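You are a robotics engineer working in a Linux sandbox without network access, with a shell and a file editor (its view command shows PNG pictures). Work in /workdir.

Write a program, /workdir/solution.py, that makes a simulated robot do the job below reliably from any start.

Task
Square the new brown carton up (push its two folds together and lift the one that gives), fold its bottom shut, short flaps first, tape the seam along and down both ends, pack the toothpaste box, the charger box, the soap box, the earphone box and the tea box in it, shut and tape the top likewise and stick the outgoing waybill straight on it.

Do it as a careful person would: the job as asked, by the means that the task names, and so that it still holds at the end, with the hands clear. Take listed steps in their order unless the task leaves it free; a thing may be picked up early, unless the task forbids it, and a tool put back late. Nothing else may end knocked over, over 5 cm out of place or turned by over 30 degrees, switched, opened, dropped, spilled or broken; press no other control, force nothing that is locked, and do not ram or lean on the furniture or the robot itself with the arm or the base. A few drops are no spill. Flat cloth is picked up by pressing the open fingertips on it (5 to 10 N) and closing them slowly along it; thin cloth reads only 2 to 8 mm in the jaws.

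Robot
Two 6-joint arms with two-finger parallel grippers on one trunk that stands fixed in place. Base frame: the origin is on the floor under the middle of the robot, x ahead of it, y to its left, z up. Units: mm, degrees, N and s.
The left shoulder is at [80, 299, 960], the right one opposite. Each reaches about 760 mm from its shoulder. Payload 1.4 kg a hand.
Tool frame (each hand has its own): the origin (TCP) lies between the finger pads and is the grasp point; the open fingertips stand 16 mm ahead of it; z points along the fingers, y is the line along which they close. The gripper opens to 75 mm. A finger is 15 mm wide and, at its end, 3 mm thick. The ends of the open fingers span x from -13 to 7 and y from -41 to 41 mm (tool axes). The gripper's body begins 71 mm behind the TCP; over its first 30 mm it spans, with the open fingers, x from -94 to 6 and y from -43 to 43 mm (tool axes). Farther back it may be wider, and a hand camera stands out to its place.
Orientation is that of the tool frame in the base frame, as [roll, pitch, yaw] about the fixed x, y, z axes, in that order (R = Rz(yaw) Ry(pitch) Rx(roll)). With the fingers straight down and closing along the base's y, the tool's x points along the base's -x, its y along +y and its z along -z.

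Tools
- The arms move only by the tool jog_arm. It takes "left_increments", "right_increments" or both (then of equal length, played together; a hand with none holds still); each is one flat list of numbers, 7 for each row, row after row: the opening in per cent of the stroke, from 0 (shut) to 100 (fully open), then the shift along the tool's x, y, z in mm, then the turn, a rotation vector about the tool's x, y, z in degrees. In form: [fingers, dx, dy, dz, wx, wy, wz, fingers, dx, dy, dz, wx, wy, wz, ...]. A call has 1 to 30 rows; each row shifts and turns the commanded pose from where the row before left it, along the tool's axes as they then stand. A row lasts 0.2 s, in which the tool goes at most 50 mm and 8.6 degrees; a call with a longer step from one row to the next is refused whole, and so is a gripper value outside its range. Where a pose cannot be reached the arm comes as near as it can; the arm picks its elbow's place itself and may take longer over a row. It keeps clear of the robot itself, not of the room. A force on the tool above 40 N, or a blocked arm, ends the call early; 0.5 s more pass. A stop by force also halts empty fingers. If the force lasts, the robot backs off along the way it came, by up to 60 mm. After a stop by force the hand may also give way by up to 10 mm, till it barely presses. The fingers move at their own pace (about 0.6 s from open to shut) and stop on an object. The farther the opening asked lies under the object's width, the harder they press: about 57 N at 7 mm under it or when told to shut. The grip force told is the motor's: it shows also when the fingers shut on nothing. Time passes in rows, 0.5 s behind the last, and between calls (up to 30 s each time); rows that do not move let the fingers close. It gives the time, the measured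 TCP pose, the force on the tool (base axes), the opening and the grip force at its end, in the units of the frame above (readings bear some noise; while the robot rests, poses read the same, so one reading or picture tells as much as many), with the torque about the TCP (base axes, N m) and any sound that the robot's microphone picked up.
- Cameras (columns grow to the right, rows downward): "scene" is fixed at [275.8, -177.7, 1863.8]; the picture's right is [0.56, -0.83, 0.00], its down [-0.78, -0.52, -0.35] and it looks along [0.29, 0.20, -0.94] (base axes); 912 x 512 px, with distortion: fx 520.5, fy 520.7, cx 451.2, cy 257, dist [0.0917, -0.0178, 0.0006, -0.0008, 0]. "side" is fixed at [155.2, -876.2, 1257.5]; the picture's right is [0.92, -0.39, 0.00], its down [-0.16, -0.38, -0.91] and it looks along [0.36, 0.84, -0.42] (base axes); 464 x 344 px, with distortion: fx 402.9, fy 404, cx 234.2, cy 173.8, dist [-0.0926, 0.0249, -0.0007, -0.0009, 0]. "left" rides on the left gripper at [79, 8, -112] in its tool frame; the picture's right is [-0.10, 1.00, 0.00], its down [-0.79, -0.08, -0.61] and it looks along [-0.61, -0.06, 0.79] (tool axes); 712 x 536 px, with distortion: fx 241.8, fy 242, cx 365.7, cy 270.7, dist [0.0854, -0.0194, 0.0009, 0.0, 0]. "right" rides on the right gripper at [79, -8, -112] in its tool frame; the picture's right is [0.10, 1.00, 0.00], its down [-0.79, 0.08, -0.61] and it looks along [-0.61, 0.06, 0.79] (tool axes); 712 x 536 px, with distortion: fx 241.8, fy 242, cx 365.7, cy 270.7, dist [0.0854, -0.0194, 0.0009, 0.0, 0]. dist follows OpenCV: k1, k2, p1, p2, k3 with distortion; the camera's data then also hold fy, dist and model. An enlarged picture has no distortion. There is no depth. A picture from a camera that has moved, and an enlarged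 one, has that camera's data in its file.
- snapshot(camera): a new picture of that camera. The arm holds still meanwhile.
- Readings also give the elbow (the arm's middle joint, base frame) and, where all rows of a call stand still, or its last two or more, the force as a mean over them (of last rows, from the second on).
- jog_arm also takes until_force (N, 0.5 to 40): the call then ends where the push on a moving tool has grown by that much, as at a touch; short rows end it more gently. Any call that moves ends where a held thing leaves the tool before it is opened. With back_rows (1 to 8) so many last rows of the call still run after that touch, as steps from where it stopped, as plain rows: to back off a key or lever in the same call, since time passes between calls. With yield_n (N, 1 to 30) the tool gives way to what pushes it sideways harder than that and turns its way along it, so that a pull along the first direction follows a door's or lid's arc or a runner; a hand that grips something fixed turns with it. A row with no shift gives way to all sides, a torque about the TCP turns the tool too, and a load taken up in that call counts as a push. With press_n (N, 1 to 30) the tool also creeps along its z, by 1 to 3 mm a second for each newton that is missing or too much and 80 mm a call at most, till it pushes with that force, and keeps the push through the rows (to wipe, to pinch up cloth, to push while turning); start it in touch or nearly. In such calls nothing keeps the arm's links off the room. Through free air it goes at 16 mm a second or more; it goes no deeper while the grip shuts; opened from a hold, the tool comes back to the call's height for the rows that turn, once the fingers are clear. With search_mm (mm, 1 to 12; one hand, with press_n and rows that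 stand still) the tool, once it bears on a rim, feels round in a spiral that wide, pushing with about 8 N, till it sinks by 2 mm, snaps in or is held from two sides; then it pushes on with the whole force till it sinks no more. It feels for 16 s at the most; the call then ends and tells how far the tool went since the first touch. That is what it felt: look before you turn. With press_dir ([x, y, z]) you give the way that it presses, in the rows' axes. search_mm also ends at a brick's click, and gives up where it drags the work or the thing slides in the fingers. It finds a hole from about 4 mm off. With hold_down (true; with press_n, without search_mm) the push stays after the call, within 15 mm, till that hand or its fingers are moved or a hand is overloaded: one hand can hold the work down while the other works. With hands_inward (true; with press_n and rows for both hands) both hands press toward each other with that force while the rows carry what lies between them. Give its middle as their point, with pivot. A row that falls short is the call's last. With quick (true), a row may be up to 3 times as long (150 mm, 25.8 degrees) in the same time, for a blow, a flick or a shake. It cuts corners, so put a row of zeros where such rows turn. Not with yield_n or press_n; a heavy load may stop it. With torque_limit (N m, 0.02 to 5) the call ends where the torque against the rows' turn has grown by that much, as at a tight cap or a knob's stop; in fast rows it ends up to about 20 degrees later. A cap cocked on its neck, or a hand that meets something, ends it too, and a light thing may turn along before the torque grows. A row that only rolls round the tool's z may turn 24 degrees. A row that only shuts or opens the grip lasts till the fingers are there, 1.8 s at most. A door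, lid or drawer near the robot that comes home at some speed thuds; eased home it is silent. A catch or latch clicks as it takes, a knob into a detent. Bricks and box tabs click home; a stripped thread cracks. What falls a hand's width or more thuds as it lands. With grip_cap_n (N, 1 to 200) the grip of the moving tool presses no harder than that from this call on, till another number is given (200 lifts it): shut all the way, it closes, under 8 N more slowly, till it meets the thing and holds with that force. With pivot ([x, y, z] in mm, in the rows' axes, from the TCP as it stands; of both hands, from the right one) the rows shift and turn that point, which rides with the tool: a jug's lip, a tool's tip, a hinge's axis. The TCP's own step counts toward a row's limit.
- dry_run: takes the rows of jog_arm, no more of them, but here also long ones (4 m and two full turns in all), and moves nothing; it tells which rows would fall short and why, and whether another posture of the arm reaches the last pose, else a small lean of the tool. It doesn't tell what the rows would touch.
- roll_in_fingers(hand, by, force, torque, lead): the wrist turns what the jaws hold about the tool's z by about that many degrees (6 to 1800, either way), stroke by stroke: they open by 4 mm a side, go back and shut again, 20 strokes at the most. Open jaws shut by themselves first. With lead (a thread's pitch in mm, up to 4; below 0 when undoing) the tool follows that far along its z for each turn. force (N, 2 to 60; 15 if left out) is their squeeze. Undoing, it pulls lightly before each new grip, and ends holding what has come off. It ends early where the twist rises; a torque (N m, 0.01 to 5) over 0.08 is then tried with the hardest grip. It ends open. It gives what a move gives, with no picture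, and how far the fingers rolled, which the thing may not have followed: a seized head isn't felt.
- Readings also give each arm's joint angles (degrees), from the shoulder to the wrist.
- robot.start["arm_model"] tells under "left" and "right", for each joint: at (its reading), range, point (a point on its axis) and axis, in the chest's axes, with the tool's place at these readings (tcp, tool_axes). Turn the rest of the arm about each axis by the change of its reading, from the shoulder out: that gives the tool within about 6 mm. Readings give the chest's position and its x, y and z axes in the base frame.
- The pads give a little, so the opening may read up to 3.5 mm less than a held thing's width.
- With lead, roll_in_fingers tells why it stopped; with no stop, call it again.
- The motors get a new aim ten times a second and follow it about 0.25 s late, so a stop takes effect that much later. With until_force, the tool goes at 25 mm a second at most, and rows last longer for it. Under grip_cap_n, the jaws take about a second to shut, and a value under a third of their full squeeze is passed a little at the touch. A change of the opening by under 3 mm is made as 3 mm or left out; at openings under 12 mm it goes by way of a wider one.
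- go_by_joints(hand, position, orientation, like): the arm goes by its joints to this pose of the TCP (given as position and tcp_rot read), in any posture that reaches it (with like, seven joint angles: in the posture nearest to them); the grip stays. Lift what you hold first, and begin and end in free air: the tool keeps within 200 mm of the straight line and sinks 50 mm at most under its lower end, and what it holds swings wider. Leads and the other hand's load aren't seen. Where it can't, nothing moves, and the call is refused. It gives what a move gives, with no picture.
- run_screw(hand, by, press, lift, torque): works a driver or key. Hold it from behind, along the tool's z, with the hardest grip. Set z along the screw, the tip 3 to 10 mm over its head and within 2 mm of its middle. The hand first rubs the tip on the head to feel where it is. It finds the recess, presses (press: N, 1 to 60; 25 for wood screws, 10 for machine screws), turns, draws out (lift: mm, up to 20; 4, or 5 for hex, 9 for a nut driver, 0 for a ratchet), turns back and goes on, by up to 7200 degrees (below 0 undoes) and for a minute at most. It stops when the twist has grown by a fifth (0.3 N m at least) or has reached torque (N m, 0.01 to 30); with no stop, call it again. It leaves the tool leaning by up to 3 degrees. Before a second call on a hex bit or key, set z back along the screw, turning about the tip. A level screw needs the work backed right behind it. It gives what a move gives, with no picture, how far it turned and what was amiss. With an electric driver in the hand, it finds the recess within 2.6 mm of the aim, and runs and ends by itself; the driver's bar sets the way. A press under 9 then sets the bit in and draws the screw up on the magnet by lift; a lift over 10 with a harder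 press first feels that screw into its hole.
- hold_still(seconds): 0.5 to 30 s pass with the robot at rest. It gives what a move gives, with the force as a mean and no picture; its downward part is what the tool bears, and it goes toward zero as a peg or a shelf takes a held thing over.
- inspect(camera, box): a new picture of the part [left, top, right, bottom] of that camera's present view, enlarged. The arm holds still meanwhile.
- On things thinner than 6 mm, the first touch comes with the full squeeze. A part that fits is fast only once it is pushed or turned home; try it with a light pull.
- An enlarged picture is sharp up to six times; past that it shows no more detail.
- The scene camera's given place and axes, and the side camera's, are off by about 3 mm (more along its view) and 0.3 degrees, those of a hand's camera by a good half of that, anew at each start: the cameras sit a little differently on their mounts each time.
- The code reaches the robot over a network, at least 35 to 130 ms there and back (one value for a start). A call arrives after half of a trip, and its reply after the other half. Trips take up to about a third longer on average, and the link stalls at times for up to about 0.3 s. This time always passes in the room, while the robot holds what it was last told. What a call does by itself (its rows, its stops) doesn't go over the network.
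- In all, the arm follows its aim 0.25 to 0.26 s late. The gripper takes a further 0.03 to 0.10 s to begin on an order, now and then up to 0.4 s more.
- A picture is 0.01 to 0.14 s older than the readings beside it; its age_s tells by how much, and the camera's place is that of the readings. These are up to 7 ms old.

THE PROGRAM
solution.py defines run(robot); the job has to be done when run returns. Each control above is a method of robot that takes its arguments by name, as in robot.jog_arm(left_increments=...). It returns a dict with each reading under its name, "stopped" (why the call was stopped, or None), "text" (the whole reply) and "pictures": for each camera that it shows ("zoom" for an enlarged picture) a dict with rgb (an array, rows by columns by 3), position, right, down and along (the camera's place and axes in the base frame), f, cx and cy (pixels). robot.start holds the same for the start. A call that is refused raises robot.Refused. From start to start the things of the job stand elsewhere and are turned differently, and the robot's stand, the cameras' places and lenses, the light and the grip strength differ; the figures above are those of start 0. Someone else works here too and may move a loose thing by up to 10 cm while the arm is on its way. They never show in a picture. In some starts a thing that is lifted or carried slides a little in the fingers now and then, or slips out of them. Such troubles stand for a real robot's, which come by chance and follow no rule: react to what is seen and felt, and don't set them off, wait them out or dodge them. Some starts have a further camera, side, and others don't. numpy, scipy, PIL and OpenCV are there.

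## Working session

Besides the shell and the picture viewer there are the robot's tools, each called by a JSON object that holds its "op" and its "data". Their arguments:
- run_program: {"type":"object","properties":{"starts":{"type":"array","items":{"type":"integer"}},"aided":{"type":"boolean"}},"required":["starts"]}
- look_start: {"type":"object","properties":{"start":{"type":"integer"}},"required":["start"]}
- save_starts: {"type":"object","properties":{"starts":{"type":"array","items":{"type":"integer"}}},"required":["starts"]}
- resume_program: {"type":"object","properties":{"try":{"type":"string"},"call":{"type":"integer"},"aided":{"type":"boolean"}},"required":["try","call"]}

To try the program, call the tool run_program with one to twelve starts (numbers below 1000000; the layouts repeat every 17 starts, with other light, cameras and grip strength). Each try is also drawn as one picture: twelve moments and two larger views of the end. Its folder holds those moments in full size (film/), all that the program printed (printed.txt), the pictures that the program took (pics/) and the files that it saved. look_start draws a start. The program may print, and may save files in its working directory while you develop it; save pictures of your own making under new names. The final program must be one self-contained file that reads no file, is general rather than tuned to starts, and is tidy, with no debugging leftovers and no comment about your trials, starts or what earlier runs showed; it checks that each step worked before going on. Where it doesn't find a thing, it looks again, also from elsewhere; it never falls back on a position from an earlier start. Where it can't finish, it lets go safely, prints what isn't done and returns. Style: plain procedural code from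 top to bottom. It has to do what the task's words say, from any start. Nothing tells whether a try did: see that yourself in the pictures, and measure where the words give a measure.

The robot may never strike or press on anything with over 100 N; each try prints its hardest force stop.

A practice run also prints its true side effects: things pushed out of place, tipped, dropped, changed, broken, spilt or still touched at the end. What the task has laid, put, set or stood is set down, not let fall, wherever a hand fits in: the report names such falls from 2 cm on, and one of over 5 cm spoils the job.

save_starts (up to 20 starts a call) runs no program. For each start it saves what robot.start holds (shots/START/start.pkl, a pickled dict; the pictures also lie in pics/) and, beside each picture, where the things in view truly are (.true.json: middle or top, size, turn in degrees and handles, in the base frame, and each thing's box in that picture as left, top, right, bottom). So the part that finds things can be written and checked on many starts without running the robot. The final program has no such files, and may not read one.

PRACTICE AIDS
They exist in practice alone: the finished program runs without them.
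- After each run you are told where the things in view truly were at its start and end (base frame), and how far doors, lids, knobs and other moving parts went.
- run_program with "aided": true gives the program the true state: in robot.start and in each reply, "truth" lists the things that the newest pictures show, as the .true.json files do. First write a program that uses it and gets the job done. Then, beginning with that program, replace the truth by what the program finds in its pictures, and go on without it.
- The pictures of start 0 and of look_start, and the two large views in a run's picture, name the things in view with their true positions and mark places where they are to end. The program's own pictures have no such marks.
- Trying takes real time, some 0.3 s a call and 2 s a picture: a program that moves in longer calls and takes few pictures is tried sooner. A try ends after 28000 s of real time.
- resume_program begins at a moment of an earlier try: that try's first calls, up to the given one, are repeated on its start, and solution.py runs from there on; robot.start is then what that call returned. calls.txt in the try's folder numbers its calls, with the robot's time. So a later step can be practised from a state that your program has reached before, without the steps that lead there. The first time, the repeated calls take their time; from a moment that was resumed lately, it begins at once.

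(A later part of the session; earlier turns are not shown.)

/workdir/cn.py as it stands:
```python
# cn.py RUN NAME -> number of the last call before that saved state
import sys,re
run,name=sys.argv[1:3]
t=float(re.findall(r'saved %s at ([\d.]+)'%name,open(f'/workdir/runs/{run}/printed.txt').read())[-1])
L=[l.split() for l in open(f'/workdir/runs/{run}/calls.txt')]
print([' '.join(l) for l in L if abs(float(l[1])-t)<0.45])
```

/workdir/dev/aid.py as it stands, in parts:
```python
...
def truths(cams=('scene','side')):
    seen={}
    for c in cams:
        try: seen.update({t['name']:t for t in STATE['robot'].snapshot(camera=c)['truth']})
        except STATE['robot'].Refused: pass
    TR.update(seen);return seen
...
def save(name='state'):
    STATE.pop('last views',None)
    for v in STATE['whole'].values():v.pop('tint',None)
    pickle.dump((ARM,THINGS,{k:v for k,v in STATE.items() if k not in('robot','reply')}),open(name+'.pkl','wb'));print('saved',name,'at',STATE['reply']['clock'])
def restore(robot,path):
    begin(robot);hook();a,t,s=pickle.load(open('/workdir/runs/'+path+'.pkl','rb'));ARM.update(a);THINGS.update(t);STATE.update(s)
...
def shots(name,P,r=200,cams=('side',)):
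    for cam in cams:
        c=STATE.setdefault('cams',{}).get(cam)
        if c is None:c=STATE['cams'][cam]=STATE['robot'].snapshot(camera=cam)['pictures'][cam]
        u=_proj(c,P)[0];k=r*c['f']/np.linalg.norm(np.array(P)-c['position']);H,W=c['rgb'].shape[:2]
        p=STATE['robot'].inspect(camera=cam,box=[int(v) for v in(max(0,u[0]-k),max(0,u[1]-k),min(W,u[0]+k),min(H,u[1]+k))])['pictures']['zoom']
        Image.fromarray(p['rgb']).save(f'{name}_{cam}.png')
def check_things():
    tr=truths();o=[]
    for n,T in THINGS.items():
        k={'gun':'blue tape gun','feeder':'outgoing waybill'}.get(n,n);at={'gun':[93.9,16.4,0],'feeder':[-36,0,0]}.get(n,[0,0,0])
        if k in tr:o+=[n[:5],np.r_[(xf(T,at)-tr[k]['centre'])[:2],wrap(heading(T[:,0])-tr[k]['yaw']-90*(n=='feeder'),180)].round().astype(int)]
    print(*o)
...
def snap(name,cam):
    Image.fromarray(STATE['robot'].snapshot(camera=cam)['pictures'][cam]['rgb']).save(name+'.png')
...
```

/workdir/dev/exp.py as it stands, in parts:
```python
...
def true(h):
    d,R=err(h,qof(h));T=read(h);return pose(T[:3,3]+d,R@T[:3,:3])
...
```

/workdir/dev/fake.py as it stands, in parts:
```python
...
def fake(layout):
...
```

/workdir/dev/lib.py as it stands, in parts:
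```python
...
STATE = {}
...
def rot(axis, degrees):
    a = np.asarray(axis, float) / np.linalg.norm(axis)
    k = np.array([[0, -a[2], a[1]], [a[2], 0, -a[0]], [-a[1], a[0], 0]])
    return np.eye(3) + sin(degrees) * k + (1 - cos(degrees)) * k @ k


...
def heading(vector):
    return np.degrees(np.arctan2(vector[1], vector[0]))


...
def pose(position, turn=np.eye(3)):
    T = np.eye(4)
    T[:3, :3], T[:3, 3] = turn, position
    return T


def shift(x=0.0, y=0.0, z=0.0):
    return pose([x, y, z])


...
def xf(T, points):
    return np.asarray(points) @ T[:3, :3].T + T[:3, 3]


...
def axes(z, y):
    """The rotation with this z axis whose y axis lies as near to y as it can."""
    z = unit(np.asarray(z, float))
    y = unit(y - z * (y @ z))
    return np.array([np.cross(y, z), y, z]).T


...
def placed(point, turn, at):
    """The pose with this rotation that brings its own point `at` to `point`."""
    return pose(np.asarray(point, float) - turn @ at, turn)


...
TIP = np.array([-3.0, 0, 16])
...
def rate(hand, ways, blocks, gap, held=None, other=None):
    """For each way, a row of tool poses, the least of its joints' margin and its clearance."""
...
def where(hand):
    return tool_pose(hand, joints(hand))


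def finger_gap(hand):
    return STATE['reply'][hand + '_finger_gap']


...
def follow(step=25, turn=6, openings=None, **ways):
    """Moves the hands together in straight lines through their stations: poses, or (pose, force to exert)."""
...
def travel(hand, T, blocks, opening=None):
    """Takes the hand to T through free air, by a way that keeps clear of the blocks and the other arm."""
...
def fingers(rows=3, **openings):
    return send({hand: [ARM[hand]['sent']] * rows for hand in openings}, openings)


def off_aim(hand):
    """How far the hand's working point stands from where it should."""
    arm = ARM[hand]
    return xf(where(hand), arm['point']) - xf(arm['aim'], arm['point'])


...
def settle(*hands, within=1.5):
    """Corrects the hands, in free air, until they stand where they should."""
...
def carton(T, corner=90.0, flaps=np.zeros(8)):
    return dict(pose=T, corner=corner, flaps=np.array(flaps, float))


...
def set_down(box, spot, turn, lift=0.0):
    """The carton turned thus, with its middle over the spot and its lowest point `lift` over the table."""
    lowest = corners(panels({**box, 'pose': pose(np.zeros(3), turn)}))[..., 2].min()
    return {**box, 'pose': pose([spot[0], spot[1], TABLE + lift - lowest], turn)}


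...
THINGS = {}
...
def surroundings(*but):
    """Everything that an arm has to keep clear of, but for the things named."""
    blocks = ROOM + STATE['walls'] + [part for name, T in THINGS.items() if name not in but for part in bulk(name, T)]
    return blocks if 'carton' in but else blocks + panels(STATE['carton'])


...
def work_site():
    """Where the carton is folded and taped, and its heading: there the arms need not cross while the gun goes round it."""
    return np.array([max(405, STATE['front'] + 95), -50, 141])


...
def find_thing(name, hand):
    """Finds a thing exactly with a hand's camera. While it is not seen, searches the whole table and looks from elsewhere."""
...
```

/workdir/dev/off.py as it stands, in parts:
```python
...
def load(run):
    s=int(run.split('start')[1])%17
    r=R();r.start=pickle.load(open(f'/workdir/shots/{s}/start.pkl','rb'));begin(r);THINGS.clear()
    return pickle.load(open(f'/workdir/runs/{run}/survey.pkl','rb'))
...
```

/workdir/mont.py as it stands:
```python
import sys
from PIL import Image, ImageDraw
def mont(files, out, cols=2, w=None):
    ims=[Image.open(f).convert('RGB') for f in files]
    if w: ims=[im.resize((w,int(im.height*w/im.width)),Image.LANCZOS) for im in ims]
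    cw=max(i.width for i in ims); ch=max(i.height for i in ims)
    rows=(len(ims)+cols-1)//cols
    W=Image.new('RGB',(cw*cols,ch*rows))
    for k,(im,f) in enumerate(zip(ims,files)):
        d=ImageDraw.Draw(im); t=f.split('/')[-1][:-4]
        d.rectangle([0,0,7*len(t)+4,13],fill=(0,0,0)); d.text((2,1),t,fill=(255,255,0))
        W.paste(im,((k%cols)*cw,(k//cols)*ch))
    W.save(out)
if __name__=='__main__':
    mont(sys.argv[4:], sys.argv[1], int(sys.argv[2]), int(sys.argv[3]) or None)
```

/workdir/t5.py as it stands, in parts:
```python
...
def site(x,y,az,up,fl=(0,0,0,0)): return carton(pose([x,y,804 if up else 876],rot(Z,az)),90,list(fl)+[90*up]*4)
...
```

```bash
cd /workdir && cat src/g_open.py src/h_flaps.py
```

```text
# ---------------------------------------------------------------- handling the carton

def left_fold():
    """On the table under the lying carton's left fold: y points along the long walls, away from the carton."""
    box = STATE['carton']
    return pose(box['pose'][:3, 3] * [1, 1, 0] + TABLE * Z, rot(Z, seam_heading(box) - 90)) @ shift(0, (LENGTH + WIDTH * cos(box['corner'])) / 2)


def at_left_fold(F, pitch, aside, slide, up, roll=35):
    return F @ placed([aside, -slide, up], rot(Y, -pitch) @ rot(X, -roll) @ lean(), TIP - 3 * Y)


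def site_of(box):
    return np.r_[box['pose'][:2, 3], seam_heading(box)]


def drag_carton(site, span):
    """Slides the carton to a site under two fingertips, which press on its top this far from its middle."""
    box = STATE['carton']
    top = corners(panels(box))[..., 2].max() - 1
    stations = 2 + int(np.abs(site - site_of(box)) @ [1, 1, 2] / 60)
    frames = [pose([*at[:2], top], rot(Z, at[2] - 90)) for at in np.linspace(site_of(box), site, stations)]
    options = [(inward, tilt, ahead) for inward in (0, 30, 60) for tilt in (0, 10, 20, 30, 40) for ahead in (-30, 0, 30)]
    ways, other = {}, None
    for hand in HANDS:
        tries = np.array([[placed(xf(F, [ahead, span * SIDE[hand], 0]), lean(-inward * SIDE[hand], tilt), TIP) for F in frames]
                          for inward, tilt, ahead in options])
        scores = rate(hand, np.concatenate([shift(z=25) @ tries[:, :1], tries], 1), surroundings('carton'), 0)
        ways[hand] = choose('press on the carton', tries, np.minimum(scores, 20) + [sin(o[0]) * o[1] / 4 - abs(o[2]) / 10 for o in options])
    bring({hand: shift(z=25) @ ways[hand][0] for hand in HANDS}, 0)
    if carton_moved():
        return drag_carton(site, span)
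    follow(10, **{hand: [way[0], (way[0], -8 * Z)] for hand, way in ways.items()})
    for k in range(1, stations):
        follow(10, **{hand: (way[k], 2.5 * unit(way[k][:3, 3] - way[k - 1][:3, 3]) - 8 * Z) for hand, way in ways.items()})
        for hand in HANDS:
            trim(hand, Z, 0.7, turning=False)
        report('dragged')
    for hand in HANDS:
        relax(hand)
    follow(10, **{hand: [way[-1], lifted(hand, 45, way[-1])] for hand, way in ways.items()})
    STATE['carton'] = moved(box, site, 1, 0, 0)


def slide_flat_carton():
    """Slides the flat carton to where both arms are strong, square to the robot."""
    now = site_of(STATE['carton'])
    best = np.array([max(375, STATE['front'] + 90), 20, 90])
    sites = [np.array([x, y, seam]) for x in best[0] + np.arange(-45, 61, 15) for y in now[1] + np.arange(-30, 31, 10) for seam in (83, 90, 97)]

    def sheet(site):
        return [block([*site[:2], TABLE], site[2], [374, 252, 10])]

    site = choose('lay the carton', sites, [50 + min(20, room_for(sheet(site))) + min(0, room_for(sheet((site + now) / 2)))
                                            - np.abs(site - best) @ [0.3, 0.1, 1] for site in sites])
    if np.abs(site - now) @ [1, 1, 3] > 25:
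        drag_carton(site, 115)
        find_carton(corner=0.1)
        report('slid')


def push_folds_together(force, roll):
    """Squeezes the flat carton between the shut fingers and lifts it until it gives. Tells whether it did."""
    F = left_fold()
    along, free = F[:3, 1], surroundings('carton')

    def right_at(pitch, aside, slide, angle, up=0):
        place = [aside, -slide - LENGTH - 3 - WIDTH * cos(angle), 140 * sin(angle) + up]
        return F @ placed(place, rot(Y, -pitch) @ rot(X, 3 + angle / 6) @ lean(), TIP + 3 * Y)

    options = [(pitch, aside) for pitch in (0, 8, 16, 24, 32) for aside in (0, -15, 15)]
    cost = np.array([pitch / 4 + abs(aside) / 5 for pitch, aside in options])
    low = choose('reach the left fold', options, np.minimum(15, rate(
        'left', [[at_left_fold(F, *o, slide, 0) for slide in (-10, 60)] for o in options], free, 0) + 12) - cost + 12)
    high = choose('reach the right fold', options, np.minimum(15, rate(
        'right', [[right_at(*o, 8, 0), right_at(*o, 60, 100)] for o in options], free, 0) + 6) - cost + 12)

    def left(slide, up, push=None, down=0):
        T = at_left_fold(F, *low, slide, up, roll)
        return T if push is None else (T, -push * along - down * Z)

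    def right(slide, angle, up, push=None, down=0):
        T = right_at(*high, slide, angle, up)
        return T if push is None else (T, push * along - down * Z)

    def width():
        return (xf(where('left'), TIP) - xf(where('right'), TIP)) @ along

    bring({'left': left(-10, 22), 'right': right(8, 0, 22)}, 0)
    if carton_moved():
        return False
    follow(6, left=[left(-8, 0), left(-8, 3, 0, 4), left(0, 3, 6, 4)], right=[right(7, 0, -4), right(7, 0, 0, 0, 3), right(0, 0, 0, 6, 4)])
    follow(10, left=left(0, 3, force, 4), right=right(0, 0, 0, min(force, 17), 0.6 * force))
    flat = width()
    follow(6, left=left(0, 28, force), right=right(0, 0, 0, min(force, 17), 0.6 * force))
    report('left up')
    follow(8, left=[left(0, 28, force), left(0, 8, 15)], right=[right(0, 6, 6, min(force, 18)), right(0, 22, 4, 15)])
    report('right up %.0f' % (flat - width()))
    gave = flat - width() > 8
    if gave:
        stations = [(32, 10), (45, 7), (62, 6), (80, 5), (95, 5)]
        follow(10, left=[left(0, 4, push, 1) for _, push in stations], right=[right(0, angle, 0, push) for angle, push in stations])
        follow(12, left=[left(0, 16, 5), left(60, 16, 5)], right=[right(0, 95, 0, 5), right(60, 95, 0, 5)])
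        report('open')
        follow(12, left=[left(60, 16, 2), left(55, 16), left(40, 20), left(20, 45)],
               right=[right(60, 75, 0, 2), right(60, 55, 0), right(60, 30, 0), right(85, 30, 45)])
        STATE['carton'] = set_down({**STATE['carton'], 'corner': 45}, xf(F, [0, -60 - (LENGTH + WIDTH * cos(45)) / 2, 0]), STATE['carton']['pose'][:3, :3])
    else:
        follow(10, left=[left(0, 3, 4, 2), left(-10, 15)], right=[right(0, 0, 0, 4, 2), right(10, 0, 15)])
    return gave


def bend_past_square():
    """Takes the raised fold between the open fingers and bends the walls well past square, since they spring back."""
    F, box = left_fold(), STATE['carton']
    along, free, corner = F[:3, 1], surroundings('carton'), box['corner']

    def right_at(pitch, angle, up=0, back=0):
        place = [0, -back - LENGTH - 3 - WIDTH * cos(angle), 138 * sin(angle) - 1 + up]
        return F @ placed(place, rot(Y, -pitch) @ rot(X, 24) @ lean(), TIP - 20 * Y)

    pitches = [0, 8, 16, 24, 32]
    low = choose('reach the left fold', pitches, rate('left', [[at_left_fold(F, p, 0, -12, 0)] for p in pitches], free, 0) + 10)
    high = choose('reach the right fold', pitches, rate('right', [[right_at(p, a) for a in (corner, 90, 135)] for p in pitches], free, 40))
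    bring({'left': at_left_fold(F, low, 0, -14, 22), 'right': right_at(high, corner, 30, 10)}, {'left': 0, 'right': 53})
    follow(10, left=at_left_fold(F, low, 0, -10, 0), right=right_at(high, corner, 0, 8))
    angles = np.linspace(corner, 100, 4)
    follow(10, left=[(at_left_fold(F, low, 0, 0, 2), -4 * along - 3 * Z)],
           right=[(right_at(high, angle), 3 * along - np.clip(angle - 55, 0, 42) / 6 * Z) for angle in angles])
    report('square')
    follow(20, left=[at_left_fold(F, low, 0, -20, 8), at_left_fold(F, low, 0, -70, 70)])
    STATE['carton'] = set_down({**box, 'corner': 125}, xf(F, [0, -70, 0]), box['pose'][:3, :3])
    park('left')
    follow(10, right=[(right_at(high, angle), -3 * Z) for angle in (110, 120, 130, 138)])
    report('over')
    wait(10)
    follow(10, right=[right_at(high, angle, 5) for angle in (125, 110, 95, 80)] + [right_at(high, 80, 50)])
    STATE['carton'] = set_down({**box, 'corner': 85}, xf(F, [0, -116, 0]), box['pose'][:3, :3])
    park('right')


def square_up():
    slide_flat_carton()
    for force, roll in ((21, 38), (23, 35), (23, 41), (26, 38), (26, 32), (28, 40), (28, 35)):
        if push_folds_together(force, roll):
            find_carton(corner=30)
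            report('rests')
            if STATE['carton']['corner'] > 20:
                break
    else:
        fail('the carton does not open')
    bend_past_square()
    find_carton(corner=15)
    report('squared')


def work_site():
    """Where the carton is folded and taped, and its heading: there the arms need not cross while the gun goes round it."""
    return np.array([max(405, STATE['front'] + 95), -50, 141])


def moved(box, site, share, roll, lift):
    """The carton when it has gone this share of the way to a site, rolled about its length and lifted."""
    now = site_of(box)
    x, y, seam = now + (site - now) * share
    return set_down(box, (x, y), rot(Z, seam) @ rot(X, roll) @ rot(Z, -now[2]) @ box['pose'][:3, :3], lift)


def stand_up(last_bend):
    """Pinches the upper flap of the lying carton and stands it up at the work site. Bending the flap in eases a high reach."""
    box, site = STATE['carton'], work_site()
    way = [moved(box, site, *step) for step in ((0, 0, 0), (0, 12, 6), (0.2, 25, 22), (0.5, 45, 26))]
    standing = moved(box, site, 1, 90, 0)
    edge = pose(xf(standing['pose'], [0, WIDTH / 2, 0]) * [1, 1, 0] + TABLE * Z, rot(Z, site[2]))
    way += [{**box, 'pose': edge @ pose(lift * Z, rot(X, -tilt)) @ inv(edge) @ standing['pose']} for tilt, lift in ((18, 20), (18, 0), (10, 0), (3, 0))]
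    bends = (-16, -6, 0, 0, 0, 0, last_bend / 2, last_bend)

    def pinching(slant, flip, aside):
        grip = pose([aside, BOARD / 2, 52], rot(Y, slant) @ axes(-Z, flip * Y))
        poses = [b['pose'] @ flap_frame(3, bend, b['corner']) @ grip for b, bend in zip(way, bends)]
        poses[0][:3, 3] = (box['pose'] @ flap_frame(3, box['flaps'][3], box['corner']) @ grip)[:3, 3]
        return [poses[0] @ shift(z=-60)] + poses + [pose(poses[-1][:3, 3] + 62 * Z, rot(edge[:3, 0], -12) @ poses[-1][:3, :3])]

    options = [(slant, flip, aside) for slant in range(-15, 61, 15) for flip in (1, -1) for aside in (-75, -50, -25, 0)]
    scores = rate('right', [pinching(*o) for o in options], surroundings('carton'), 37)
    poses = pinching(*choose('pinch the flap', options, np.minimum(scores, 20) + [o[2] / 15 for o in options]))
    travel('right', poses[0], surroundings(), 50)
    settle('right')
    if carton_moved():
        return stand_up(last_bend)
    follow(15, right=poses[1])
    fingers(5, right=0)
    report('pinched %.1f' % finger_gap('right'))
    follow(12, 4, right=poses[2:6])
    report('up')
    settle('right', within=4)
    follow(8, 3, right=poses[6:9])
    report('down')
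    fingers(4, right=25)
    follow(15, openings={'right': 70}, right=poses[9])
    STATE['carton'] = standing
    park('right')
    find_carton(corner=4)
    report('stands')


def lay_down():
    """Squeezes the standing carton between two fingertips and tips it away from the robot, on to its side.

    The tips hold only while they stand nearly square to the walls, so they keep their slant and spin as the carton rolls.
    """
    box = STATE['carton']
    C = box['pose']
    rolls = (0, 12, 26, 42, 58, 74, 88)
    way = [moved(box, site_of(box), 0, roll, 5 * sin(2 * roll))['pose'] for roll in rolls]
    ways, pushes = {}, {}
    for k, hand in enumerate(HANDS):
        spot = xf(wall_frame(k, box['corner']), [-50 * SIDE[hand], BOARD + 2, -24])
        pushes[hand] = -(C @ wall_frame(k, box['corner']))[:3, 1]
        slants = [cos(15) * pushes[hand] + sin(15) * C[:3, :3] @ [0, -sin(pitch), -cos(pitch)] for pitch in range(20, 101, 10)]
        tries = np.array([[placed(xf(T, spot), axes(along, rot(C[:3, 0], spin + roll) @ Z), TIP) for roll, T in zip(rolls, way)]
                          for along in slants for spin in range(0, 360, 15)])
        ends = pose(-30 * pushes[hand]) @ tries[:, [0, -1]]
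        ways[hand] = choose('take the carton by its ends', tries, overall(*(rate(hand, poses, surroundings('carton'), 0) for poses in (tries, ends))))

    def holding(k, inward, force=0):
        return {hand: (pose(inward * pushes[hand]) @ ways[hand][k], force * pushes[hand]) for hand in HANDS}

    bring({hand: T for hand, (T, _) in holding(0, -25).items()}, 0)
    if carton_moved():
        return lay_down()
    report('near')
    follow(6, **holding(0, 2))
    follow(8, **holding(0, 4, 9))
    report('squeezed')
    for k in range(1, len(rolls)):
        follow(10, 4, **holding(k, 4, 9))
        for hand in HANDS:
            trim(hand, pushes[hand], 0.5, turning=False)
        report('rolled')
    for hand in HANDS:
        relax(hand)
    follow(8, **holding(-1, 0))
    follow(12, **holding(-1, -30))
    lying = moved(box, site_of(box), 0, 90, 0)['pose'] @ pose(np.zeros(3), rot(X, 180))
    STATE['carton'] = carton(lying, 180 - box['corner'], box['flaps'][[4, 5, 7, 6, 0, 1, 3, 2]])
    STATE['flipped'] = True
    withdraw()


def turn_over():
    """Lays the carton on its side with the open end towards the robot, and stands it up on its taped bottom."""
    drag_carton(np.array([max(430, STATE['front'] + 115), 0, 90]), 80)
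    withdraw()
    save('turned')
    lay_down()
    save('rolled')
    stand_up(0)


# ---------------------------------------------------------------- folding the flaps
# A style of folding is the hand's rotation and the point of it that pushes.

FLEX = 0.7      # mm by which fingers and card give for each N, unseen by the motors
FOLDER = ('left', 'right', 'right', 'left')
PUSH_SPOTS = ((0, 58), (-8, 58), (-10, 58), (0, 58))
OVERBENT = 146


def touching(k, style, fold, force=0):
    """The pose in which the hand rests on a flap that is folded thus, and its push."""
    box = STATE['carton']
    frame = box['pose'] @ flap_frame(k, fold, box['corner'])
    return on_face(frame @ shift(0, -FLEX * force), style[0], PUSH_SPOTS[k], style[1]), -force * frame[:3, 1]


def on_flap(k, style, fold, force=0):
    T, push = touching(k, style, fold, force)
    return eased(FOLDER[k], T, style[1]), push


def folding_ways(k, last):
    """The styles in which a flap can be folded this far, the folds and poses that they pass, and their scores.

    Past square the shut fingers push. Otherwise the upper one of the open fingers does, and the lower one ends on the wall.
    """
    box, hand = STATE['carton'], FOLDER[k]
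    wall = (box['pose'] @ wall_frame(k))[:3, :3]
    if last == OVERBENT:
        styles = [(lean(heading(-wall[:, 1]), tilt, spin + half), TIP)
                  for tilt in range(-20, 41, 10) for spin in range(-30, 31, 10) for half in (0, 180)]
    else:
        styles = [(wall @ rot(X, -tilt) @ rot(Y, slant) @ axes(-Z, flip * Y), TIP - 39 * flip * Y)
                  for tilt in (32, 38) for slant in range(-40, 41, 10) for flip in (1, -1)]
    folds, gap = [-22, 20, *np.arange(last, 45, -20)[::-1]], 75 * (last != OVERBENT)
    ways = np.array([eased(hand, [touching(k, style, fold)[0] for fold in folds], style[1]) for style in styles])
    states = [surroundings('carton') + panels(with_folds(box, [k], max(fold, 0))) for fold in folds]
    if k == 1 and gap:
        states[-1] += [panels(with_folds(box, [3], fold))[7] for fold in (30, 60)]
    scores = [rate(hand, ways[:, j:j + 1], state, gap) for j, state in enumerate(states)]
    return styles, folds, ways, np.min(scores + [clearance(hand, posture(hand, ways[:, -1]), panels(box)[k:k + 1], 0) + 12], 0)


def pinching(held, grip, bend):
    return STATE['carton']['pose'] @ flap_frame(held, bend) @ grip


def brace(k, fold):
    """The unbraced carton would shear under the first push; leaning the pinched flap in presses its free end on the table."""
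    return np.interp(fold, (30, 80), (18, 8)) * (k == 0)


def beside(hand, ways, others):
    """A score for how far each way stays from the other arm; a soft arm is told to go well beyond where it stands."""
    gaps = np.min([clearance(hand, q, [], 40, None, other) for q, other in zip(posture(hand, ways).transpose(1, 0, 2), others)], 0)
    return np.minimum(gaps, gaps / 3)


def overall(*scores):
    """The least of these scores, with a little regard for the others."""
    scores = np.minimum(25, np.broadcast_arrays(*scores))
    return scores.min(0) + scores.sum(0) / 20


def push_flap(k, style, last, anchor):
    """Folds a flap step by step, going on only when the fingers have caught up. anchor gives the other hand's station."""
    hand, fold = FOLDER[k], 36
    ARM[hand]['point'] = style[1]
    follow(10, **{hand: on_flap(k, style, 0)})
    for _ in range(20):
        push = on_flap(k, style, fold, 7.5 + 1.5 * (k > 1))
        if not follow(12, **{hand: push, other_hand(hand): anchor(fold, push[1] * [1, 1, 0])}):
            break
        report('flap %d %d' % (k, fold))
        _, lag, out = (off_aim(hand) - off_aim(other_hand(hand)) * [1, 1, 0]) @ (STATE['carton']['pose'] @ flap_frame(k, fold))[:3, :3]
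        caught_up = lag < 6 + 3 * (fold == 88) and out > -10
        if caught_up and fold == last:
            STATE['carton'] = with_folds(STATE['carton'], [k], 90)
            return
        trim(hand, gain=0.7)
        trim(other_hand(hand), Z, 0.6, turning=False)
        fold = min(last, fold + 13 * caught_up)
    fail('a flap does not fold')


def fold_pinching(k, last, held, s, lock=0):
    """Folds a flap while the other hand holds the light carton by a standing flap, which it then bends in by `lock` over it."""
    box, hand = STATE['carton'], FOLDER[k]
    holder = other_hand(hand)
    styles, folds, ways, scores = folding_ways(k, last)
    grips = [pose([s, BOARD / 2, 56], rot(Y, slant) @ axes(-Z, flip * Y)) for slant in range(-70, 71, 5) for flip in (1, -1)]
    standing = box['pose'] @ flap_frame(held, box['flaps'][held], box['corner'])
    free = surroundings('carton') + [panels(box)[4 + j] for j in range(4) if j != held]
    grip_scores = overall(rate(holder, [[lifted(holder, 45, standing @ grip), standing @ grip] for grip in grips], free, 45),
                          rate(holder, [[pinching(held, grip, bend) for bend in (brace(k, 0), lock / 2, lock)] for grip in grips], free, 4))
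    pairs = [(i, j) for j in np.flatnonzero(grip_scores > -2) for i in np.argsort(-scores)[:25]]
    gaps = {j: beside(hand, ways, [as_obstacle(holder, posture(holder, pinching(held, grips[j], brace(k, fold) + lock * (fold == last))), 20)
                                   for fold in folds]) for j in {j for _, j in pairs}}
    i, j = choose('fold a flap', pairs, [overall(scores[i], grip_scores[j], gaps[j][i]) for i, j in pairs])
    print('   apart', [round(scores[i]), round(grip_scores[j]), round(gaps[j][i])])
    style, grip = styles[i], grips[j]
    bring({hand: ways[i][0], holder: lifted(holder, 45, standing @ grip)}, {hand: 100 * (last != OVERBENT), holder: 60})
    if carton_moved():
        return fold_pinching(k, last, held, s, lock)
    follow(12, **{holder: standing @ grip})
    settle(holder)
    fingers(5, **{holder: 0})
    report('pinched %.1f' % finger_gap(holder))
    if not 1 < finger_gap(holder) < 7:
        fail('the flap is not between the fingers')
    follow(8, 4, **{holder: (pinching(held, grip, brace(k, 0)), -5 * Z)})
    STATE['carton'] = {**box, 'corner': 90}
    push_flap(k, style, last, lambda fold, push: (pinching(held, grip, brace(k, fold)), -push - 5 * Z))
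    if lock:
        for bend in np.linspace(0, lock, 4)[1:]:
            follow(8, 3, **{holder: (pinching(held, grip, bend), -8 * Z)})
            trim(holder, Z, 0.6, turning=False)
            report('lock')
    pinch = pinching(held, grip, brace(k, last) + 0.55 * lock)
    if k < 2:
        wait(12)
        relax(hand)
        follow(12, 3, **{hand: off_flap(k, style, last), holder: pinch})
    relax(holder)
    follow(**{holder: pinch})
    fingers(4, **{holder: 30})
    follow(15, **{holder: [pinch @ shift(z=-35), lifted(holder, 25, pinch @ shift(z=-35))]})
    STATE['carton'] = with_folds(STATE['carton'], [held], 0.55 * lock)
    return style


def fold_pressing(k):
    """Folds a long flap and stays on it, while the other hand holds the carton where it has just folded one."""
    hand = FOLDER[k]
    styles, folds, ways, scores = folding_ways(k, 88)
    gaps = beside(hand, ways, [other_arm(hand)] * len(folds))
    i = choose('fold a flap', range(len(styles)), overall(scores, gaps))
    print('   apart', [round(scores[i]), round(gaps[i])])
    travel(hand, ways[i][0], surroundings(), 100)
    settle(hand)
    pressing = ARM[other_hand(hand)]['aim']
    push_flap(k, styles[i], 88, lambda fold, push: (pressing, -push - 11 * Z))
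    return styles[i]


def off_flap(k, style, last):
    """The stations by which the fingers let a flap spring back and leave it."""
    return [on_flap(k, style, last - 25, 4), on_flap(k, style, 0.55 * last), lifted(FOLDER[k], 35, on_flap(k, style, 0.3 * last)[0])]


def withdraw(flaps=()):
    for hand in HANDS:
        ARM[hand]['point'] = TIP
        park(hand)
    find_carton(flaps)
    report('rest')


def fold_short_flaps(packed):
    """They are bent far in, so that they stay down. Over the boxes there is room for that at one end only."""
    fold_pinching(0, OVERBENT, 1, 0)
    withdraw()
    save('short0')
    if packed:
        fold_pinching(1, 92, 3, -85, lock=62)
    else:
        fold_pinching(1, OVERBENT, 3, -85)
    withdraw((3,))
    save('shorts')


def fold_long_flaps():
    far = fold_pinching(3, 88, 2, -25)
    near = fold_pressing(2)
    follow(left=on_flap(3, far, 88, 12), right=on_flap(2, near, 88, 12))
    wait(10)
    for hand in HANDS:
        relax(hand)
    follow(12, left=off_flap(3, far, 90), right=off_flap(2, near, 90))
    STATE['carton'] = with_folds(STATE['carton'], (2, 3), 53)
    withdraw((2, 3))


def fold_flaps(packed):
    fold_short_flaps(packed)
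    fold_long_flaps()
```

```bash
cd /workdir; python3 - <<'E'
import json,glob
for s in range(17):
    t=None
    for f in sorted(glob.glob(f'shots/{s}/pics/*.true.json')):
        d=json.load(open(f))
        d=d if isinstance(d,list) else d.get('things',d)
        for x in d:
            if 'waybill' in x['name'] or 'feeder' in x['name'] or 'label' in x['name']:
                if s==0: print(f[-20:],x)
                if 'outgoing' in x['name']: t=x
    if t: print(s,t['centre'],t['yaw'])
E
ls runs/00[2-9]*/*.png | head -40; python3 cn.py 099_start0 taped
```

```text
s/000_left.true.json {'name': 'outgoing waybill', 'centre': [545.0, -448.0, 825.0], 'size': [60.0, 94.0, 0.0], 'yaw': -69.0, 'tilt': 0, 'foot_top_z': [824.0, 826.0]}
/000_right.true.json {'name': 'outgoing waybill', 'centre': [545.0, -448.0, 825.0], 'size': [60.0, 94.0, 0.0], 'yaw': -69.0, 'tilt': 0, 'foot_top_z': [824.0, 826.0], 'box': [26, 288, 118, 339]}
/000_scene.true.json {'name': 'outgoing waybill', 'centre': [545.0, -448.0, 825.0], 'size': [60.0, 94.0, 0.0], 'yaw': -69.0, 'tilt': 0, 'foot_top_z': [824.0, 826.0], 'box': [633, 389, 673, 450]}
s/000_side.true.json {'name': 'outgoing waybill', 'centre': [545.0, -448.0, 825.0], 'size': [60.0, 94.0, 0.0], 'yaw': -69.0, 'tilt': 0, 'foot_top_z': [824.0, 826.0], 'box': [314, 252, 373, 293]}
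0 [545.0, -448.0, 825.0] -69.0
1 [537.0, -392.0, 825.0] -95.0
2 [380.0, -389.0, 825.0] -87.0
3 [311.0, -490.0, 825.0] -94.0
4 [386.0, -434.0, 825.0] -78.0
5 [340.0, -455.0, 825.0] -90.0
6 [353.0, -494.0, 825.0] -83.0
7 [471.0, -422.0, 825.0] -103.0
8 [274.0, -367.0, 825.0] -85.0
9 [217.0, -445.0, 825.0] -86.0
10 [457.0, -440.0, 825.0] -91.0
11 [359.0, -446.0, 825.0] -64.0
12 [390.0, -505.0, 825.0] -90.0
13 [379.0, -427.0, 825.0] -78.0
14 [390.0, -405.0, 825.0] -90.0
15 [456.0, -478.0, 825.0] -85.0
16 [490.0, -405.0, 825.0] -90.0
runs/002_start0/card.png
runs/002_start0/card1.png
runs/002_start0/card2.png
runs/002_start0/card3.png
runs/002_start0/card_side.png
runs/002_start0/carton_side.png
runs/002_start0/feeder.png
runs/002_start0/feeder_side.png
runs/002_start0/film.png
runs/002_start0/gun.png
runs/002_start0/gun_side.png
runs/003_start16/film.png
runs/004_start16/film.png
runs/004_start16/left00.png
runs/004_start16/left01.png
runs/004_start16/left02.png
runs/004_start16/left03.png
runs/004_start16/left04.png
runs/004_start16/left05.png
runs/004_start16/left06.png
runs/004_start16/left07.png
runs/004_start16/left08.png
runs/004_start16/left09.png
runs/004_start16/left10.png
runs/004_start16/left11.png
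runs/004_start16/left12.png
runs/004_start16/left13.png
runs/004_start16/left14.png
runs/004_start16/left15.png
runs/004_start16/left16.png
runs/004_start16/left17.png
runs/004_start16/left18.png
runs/004_start16/left19.png
runs/004_start16/left20.png
runs/004_start16/left21.png
runs/004_start16/scene.png
runs/005_start16/film.png
runs/005_start16/left00.png
runs/005_start16/left01.png
runs/005_start16/left02.png
['1093 1410.1 s jog_arm', '1094 1410.2 s inspect', '1095 1410.4 s snapshot', '1096 1410.5 s snapshot']
```

```bash
cd /workdir && python3 mont.py view/m.png 2 700 runs/002_start0/feeder.png runs/002_start0/feeder_side.png runs/002_start0/card.png runs/002_start0/card3.png; tail -c 1500 runs/099_start0/printed.txt; python3 - <<'E'
import pickle,sys
sys.path.insert(0,'dev')
a,t,s=pickle.load(open('runs/099_start0/taped.pkl','rb'))
print(s.keys()); print({k:(v[:2,3].round(),) for k,v in t.items()})
E
```

```text
  5.    9.] 0
  roll [-100.    7.   16.] 0
  roll [-94.   5.  16.] 2
  roll [-92.   8.  13.] 3  rip
  roll [-92.   8.  11.] 4
  roll [-81.   8.  11.] 9  rip
  roll [-53.   6.  10.] 13  rip
first part th 92.5 [428 -32 801] az 143 xz 0 Z [  0   0 100] fl [90 90 90 90] [-12  11 -13] [ 3 -3  0] give 121 37
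hold the lid 35 712
  roll [-20.   5.  10.] 22  rip
  roll [9. 8. 9.] 29  rip
  roll [34.  5.  8.] 35  rip
  roll [63.  5.  8.] 42  rip
  roll [95.  4.  8.] 49  rip
second part th 92.5 [428 -32 801] az 143 xz 0 Z [  0   0 100] fl [90 90 90 90] [-1  2 -4] [0 1 0] give 73 24
saved edge at 1363.0
  roll [110.   2.  10.] 52  rip
  roll [120.   1.  10.] 52
  roll [140.  -2.   3.] 54
  roll [145.   0.  -3.] 54
  roll [144.   1. -14.] 54
  roll [132.   2. -15.] 54
  roll [129.   4. -15.] 54  rip
  roll [127.   6. -15.] 54
  roll [128.   4. -23.] 54  rip
  roll [128.   3. -37.] 54
  roll [128.   4. -50.] 54  rip
  roll [128.   6. -61.] 54  snap, rip
far wall th 92.5 [428 -32 801] az 143 xz 0 Z [  0   0 100] fl [90 90 90 90] [-2  2 -4] [ 0 -1  3] give 81 43
  roll [137.   1. -58.] 54
  roll [156.   2. -53.] 45
  roll [191.   4. -23.] 35
  roll [206.   4.  12.] 30  snap
  roll [206.   3.  47.] 30
cut th 92.5 [428 -32 801] az 143 xz 0 Z [  0   0 100] fl [90 90 90 90] [0 1 0] [-4  6 -3] give 8 33
  found [420. -37.] 142.3 91.3 [90. 90. 90. 90. 90. 90. 90. 90.] 0.96
taped th 92.5 [428 -32 801] az 143 xz 0 Z [  0   0 100] fl [90 90 90 90] [-7 -1 -1] [-2  4  1] give 3 4
saved taped at 1410.1
dict_keys(['heard', 'whole', 'table colour', 'scene error', 'carton', 'front', 'left', 'walls', 'true flaps', 'true corner', 'home', 'stand', 'gun', 'flipped', 'parts'])
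{'feeder': (array([ 569., -439.]),), 'gun': (array([ 340., -240.]),)}
```

View /workdir/view/m.png

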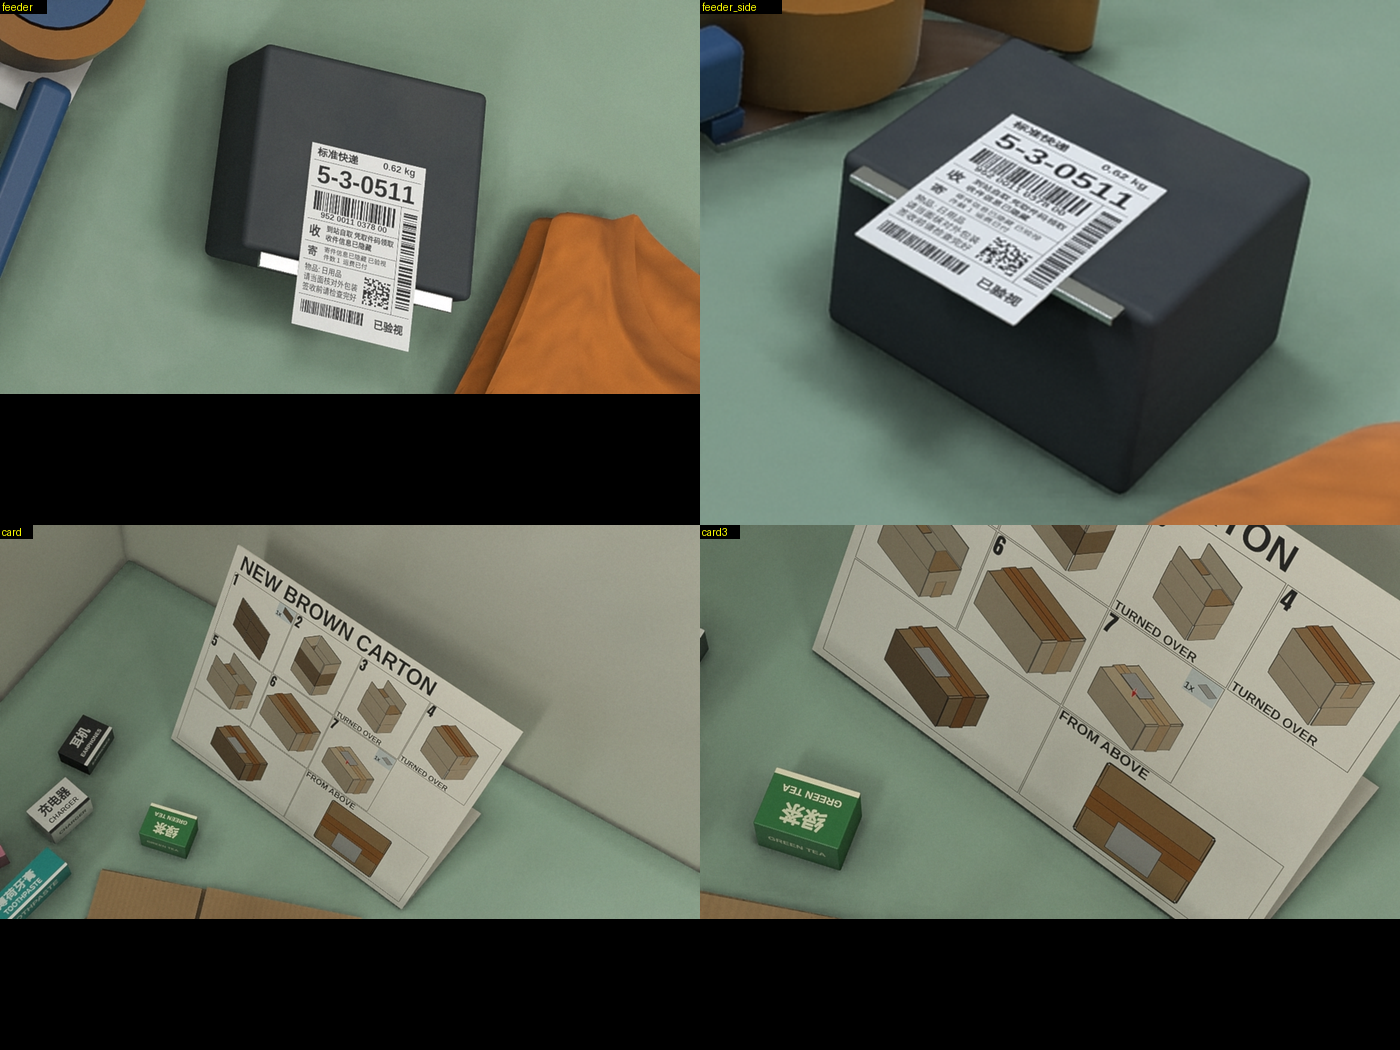

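```bash
cd /workdir && cat t21.py | head -40; cat dev/fake.py | head -60; cat dev/off.py | head -30
```

```text
import sys; sys.path.insert(0,'/workdir/dev')
from fake import *
for L in map(int,sys.argv[1:]):
    r=fake(L);site=work_site();LOG.clear();t0=time.time()
    STATE['carton']=set_down(carton(np.eye(4),92,[0]*4+[90]*4),site[:2],rot(Z,site[2]))
    for n in BOXES:THINGS.pop(n)
    lib.print=lambda *a:LOG.append(str(a[1]))
    try:fold_flaps(True)
    except RuntimeError as e:LOG.append('<'+str(e)+'>')
    print(L,*LOG,round(time.time()-t0))
from off import *
import copy
LAY=pickle.load(open('/workdir/dev/layouts.pkl','rb'))
GUNS={}
class Fake:
    class Refused(Exception):pass
    def __init__(s):
        s.T={h:PARKED[h].copy() for h in HANDS};s.gap={h:75. for h in HANDS};s.t=0;s.n=0;s.width={h:2.6 for h in HANDS};s.start=s.reply()
    def reply(s):
        r=dict(stopped=None,text='',clock=s.t)
        for h in HANDS:
            T=links(h,ARM[h]['q'])[1] if h in ARM and s.n else s.T[h]
            r.update({h+'_position':T[:3,3],h+'_tcp_rot':Rotation.from_matrix(T[:3,:3]).as_euler('xyz',degrees=True),h+'_finger_gap':s.gap[h],h+'_contact_force':np.zeros(3),h+'_grip_force':0})
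        return r
    def jog_arm(s,**k):
        s.n+=1
        for h in HANDS:
            if h+'_increments' in k:
                r=np.reshape(k[h+'_increments'],(-1,7));s.gap[h]=max(r[-1,0]*.75,s.width[h]);n=len(r)
        s.t+=.2*n+.6;return s.reply()
    def hold_still(s,seconds):s.t+=seconds;return s.reply()
def fake(layout):
    STATE.clear();ARM.clear();THINGS.clear();r=Fake();begin(r);L=copy.deepcopy(LAY[layout])
    THINGS.update(L['things']);STATE.update(walls=L['walls'],front=L['front'],left=L['left'],carton=flat_carton(*L['flat']))
    if 'gun' not in THINGS:THINGS['gun']=pose([L['front']+60,L['flat'][1]-300,TABLE])
    lib.report=lambda tag:None;lib.save=lambda n:0;lib.print=lambda *a:None
    lib.find_carton=lambda *a,**k:0
    lib.carton_moved=lambda:False
    def ft(name,hand):r.width[hand]=SHAPES[name][0]['size'][1]-1.5
    lib.find_thing=ft
    def lg(hand,o,f=lib.__dict__.setdefault('_let_go',lib.let_go)):r.width[hand]=2.6;f(hand,o)
    lib.let_go=lg
    lib.find_near=lambda *a:0
    lib.look=lambda *a,**k:None
    LOG.clear();lib.choose=quiet_choose
    return r
LOG=[]
def quiet_choose(what,options,scores):
    b=int(np.argmax(scores));LOG.append(f'{what.split()[0]}:{scores[b]:.0f}')
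    if scores[b]<-2:fail('no room to '+what)
    return options[b]
import sys; sys.path.insert(0,'/workdir/dev')
from aid import *
class R:pass
def load(run):
    s=int(run.split('start')[1])%17
    r=R();r.start=pickle.load(open(f'/workdir/shots/{s}/start.pkl','rb'));begin(r);THINGS.clear()
    return pickle.load(open(f'/workdir/runs/{run}/survey.pkl','rb'))
def sheet(ims,cols,w,name='view/m.png'):
    ims=[cv2.resize(np.asarray(i).astype('u1'),(w,int(w*ims[0].shape[0]/ims[0].shape[1])),interpolation=cv2.INTER_AREA) for i in ims];ims+=[ims[0]*0]*(-len(ims)%cols)
    Image.fromarray(np.vstack([np.hstack(ims[i:i+cols]) for i in range(0,len(ims),cols)])).save('/workdir/'+name)
def overlay(v,blocks=(),lines=None):
    im=np.ascontiguousarray(v['rgb']).copy()
    for C in corners(blocks) if len(blocks) else ():
        for a in range(8):
            for b in(1,2,4):
                if not a&b:
                    u=project(v,np.linspace(C[a],C[a+b],6))
                    if (np.abs(u)<3000).all():cv2.polylines(im,[(u*16).astype('i4')],False,(0,255,255),1,cv2.LINE_AA,4)
    if lines is not None:
        for u in project(v,xf(view_pose(v),lines*100)):cv2.circle(im,tuple(u.round().astype(int)),2,(255,0,0),-1)
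    return im
def loadcal(run):
    spot,views,tr=load(run);p,e,a=pickle.load(open('/workdir/view/cal.pkl','rb'))[run];STATE['scene error']=e
    for h in HANDS:ARM[h]['errors']=a[h]
    return p,views,tr
def rest(path):
    s=int(path.split('start')[1].split('/')[0])%17
    r=R();r.start=pickle.load(open(f'/workdir/shots/{s}/start.pkl','rb'));THINGS.clear();restore(r,path)
def thing_blocks(): return [b for n,T in THINGS.items() for b in bulk(n,T)]
def ortho(v,z=TABLE+30,xs=np.arange(800,100,-3),ys=np.arange(650,-650,-3)):
```

```bash
cd /workdir && cat > t22.py <<'E'
import sys; sys.path.insert(0,'/workdir/dev')
from fake import *
for L in range(17):
    r=fake(L);site=work_site()
    STATE['carton']=set_down(carton(np.eye(4),90,[90]*8),site[:2],rot(Z,site[2]))
    for n in BOXES:THINGS.pop(n)
    THINGS.pop('gun')
    F=THINGS['feeder']
    out=[]
    for hand in ('right',):
      for az in (-90,-60,-30,0,30,60,90):
        best=None
        for dip in range(0,71,5):
            for flip in (1,-1):
                T=F@placed([-68,0,75],rot(Z,az)@rot(Y,dip)@axes(X,flip*Z),TIP)
                s=rate(hand,[[T,T@shift(z=-40),shift(z=40)@T]],surroundings('feeder'),30)[0]
                if s>5 and best is None:best=(dip,flip)
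        out.append('  -- ' if best is None else '%3d%s '%(best[0],'+' if best[1]>0 else '-'))
    print(L,F[:2,3].round(),round(heading(F[:3,0])),*out)
E
python3 t22.py
```

```text
0 [ 579. -435.] 21   5+   15-   15+    5+   15+    --    -- 
1 [ 573. -395.] -5  55-   25-   15-   20+   10+   10+    -- 
2 [ 416. -387.] 3  30-   15-   45-   35+   25+   25+   50+ 
3 [ 347. -493.] -4  10-   35-   50+   30+   30+   40+   60+ 
4 [ 421. -427.] 12   5-   30-   45+   20+   10+   45+   65+ 
5 [ 376. -455.] 0  10-   25-   50+   35+   30+   35+   55+ 
6 [ 389. -490.] 7  10-   35-   40+   25+   20+   50+   65+ 
7 [ 506. -430.] -13  40-   20-   15-   30+   10+   10+   50+ 
8 [ 310. -364.] 5  30-   70-   65-   60+   70+   30+   35- 
9 [ 253. -442.] 4  65-   65-    --    --   30+   35-   50+ 
10 [ 493. -441.] -1  15-   10-   25-   20+    5+   30+   70+ 
11 [ 391. -430.] 26  20-   45-   30+   25+   30+   55+   65+ 
12 [ 426. -505.] 0   5-   15-   40+   15+   10+   45+   70+ 
13 [ 414. -420.] 12  20-   30-   45+   25+   15+   40+   60+ 
14 [ 426. -405.] 0  30-   10-   45-   35+   20+   25+   50+ 
15 [ 492. -475.] 5  10-   15-   25+   15+    5+   50+    -- 
16 [ 526. -405.] 0  20-   10-   20-   20+    5+   20+   70+ 
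```

```bash
cd /workdir && cat > solution.py <<'E'
import sys; sys.path.insert(0,'/workdir/dev')
from aid import *
def lab(tag):
    t=truths(('scene','side','right')).get('outgoing waybill')
    print(tag,t and (t['centre'],t['size'],t['yaw'],t.get('tilt'),t['foot_top_z']),'gap',finger_gap('right'),off_aim('right').round(1),*STATE['heard']);STATE['heard'].clear()
    shots(tag,xf(where('right'),[0,0,40]),110,('side','scene'));snap(tag+'_hand','right')
def run(robot):
    restore(robot,'099_start0/taped')
    find_thing('feeder','right');check_things()
    F=THINGS['feeder']
    T=F@placed([-66,0,75],rot(Y,25)@axes(X,Z),TIP)
    travel('right',T@shift(z=-45),surroundings(),40);settle('right')
    lab('a')
    follow(8,right=T);settle('right')
    lab('b')
    fingers(5,right=0)
    lab('c')
    save('pinched')
    follow(6,right=pose(F[:3,:3]@[-5,0,20])@T)
    lab('d')
    follow(6,right=pose(F[:3,:3]@[-10,0,50])@T)
    lab('e')
    follow(6,right=pose(F[:3,:3]@[-30,0,100])@T)
    lab('f')
    save('lifted')
E
```

```text
(no output)
```

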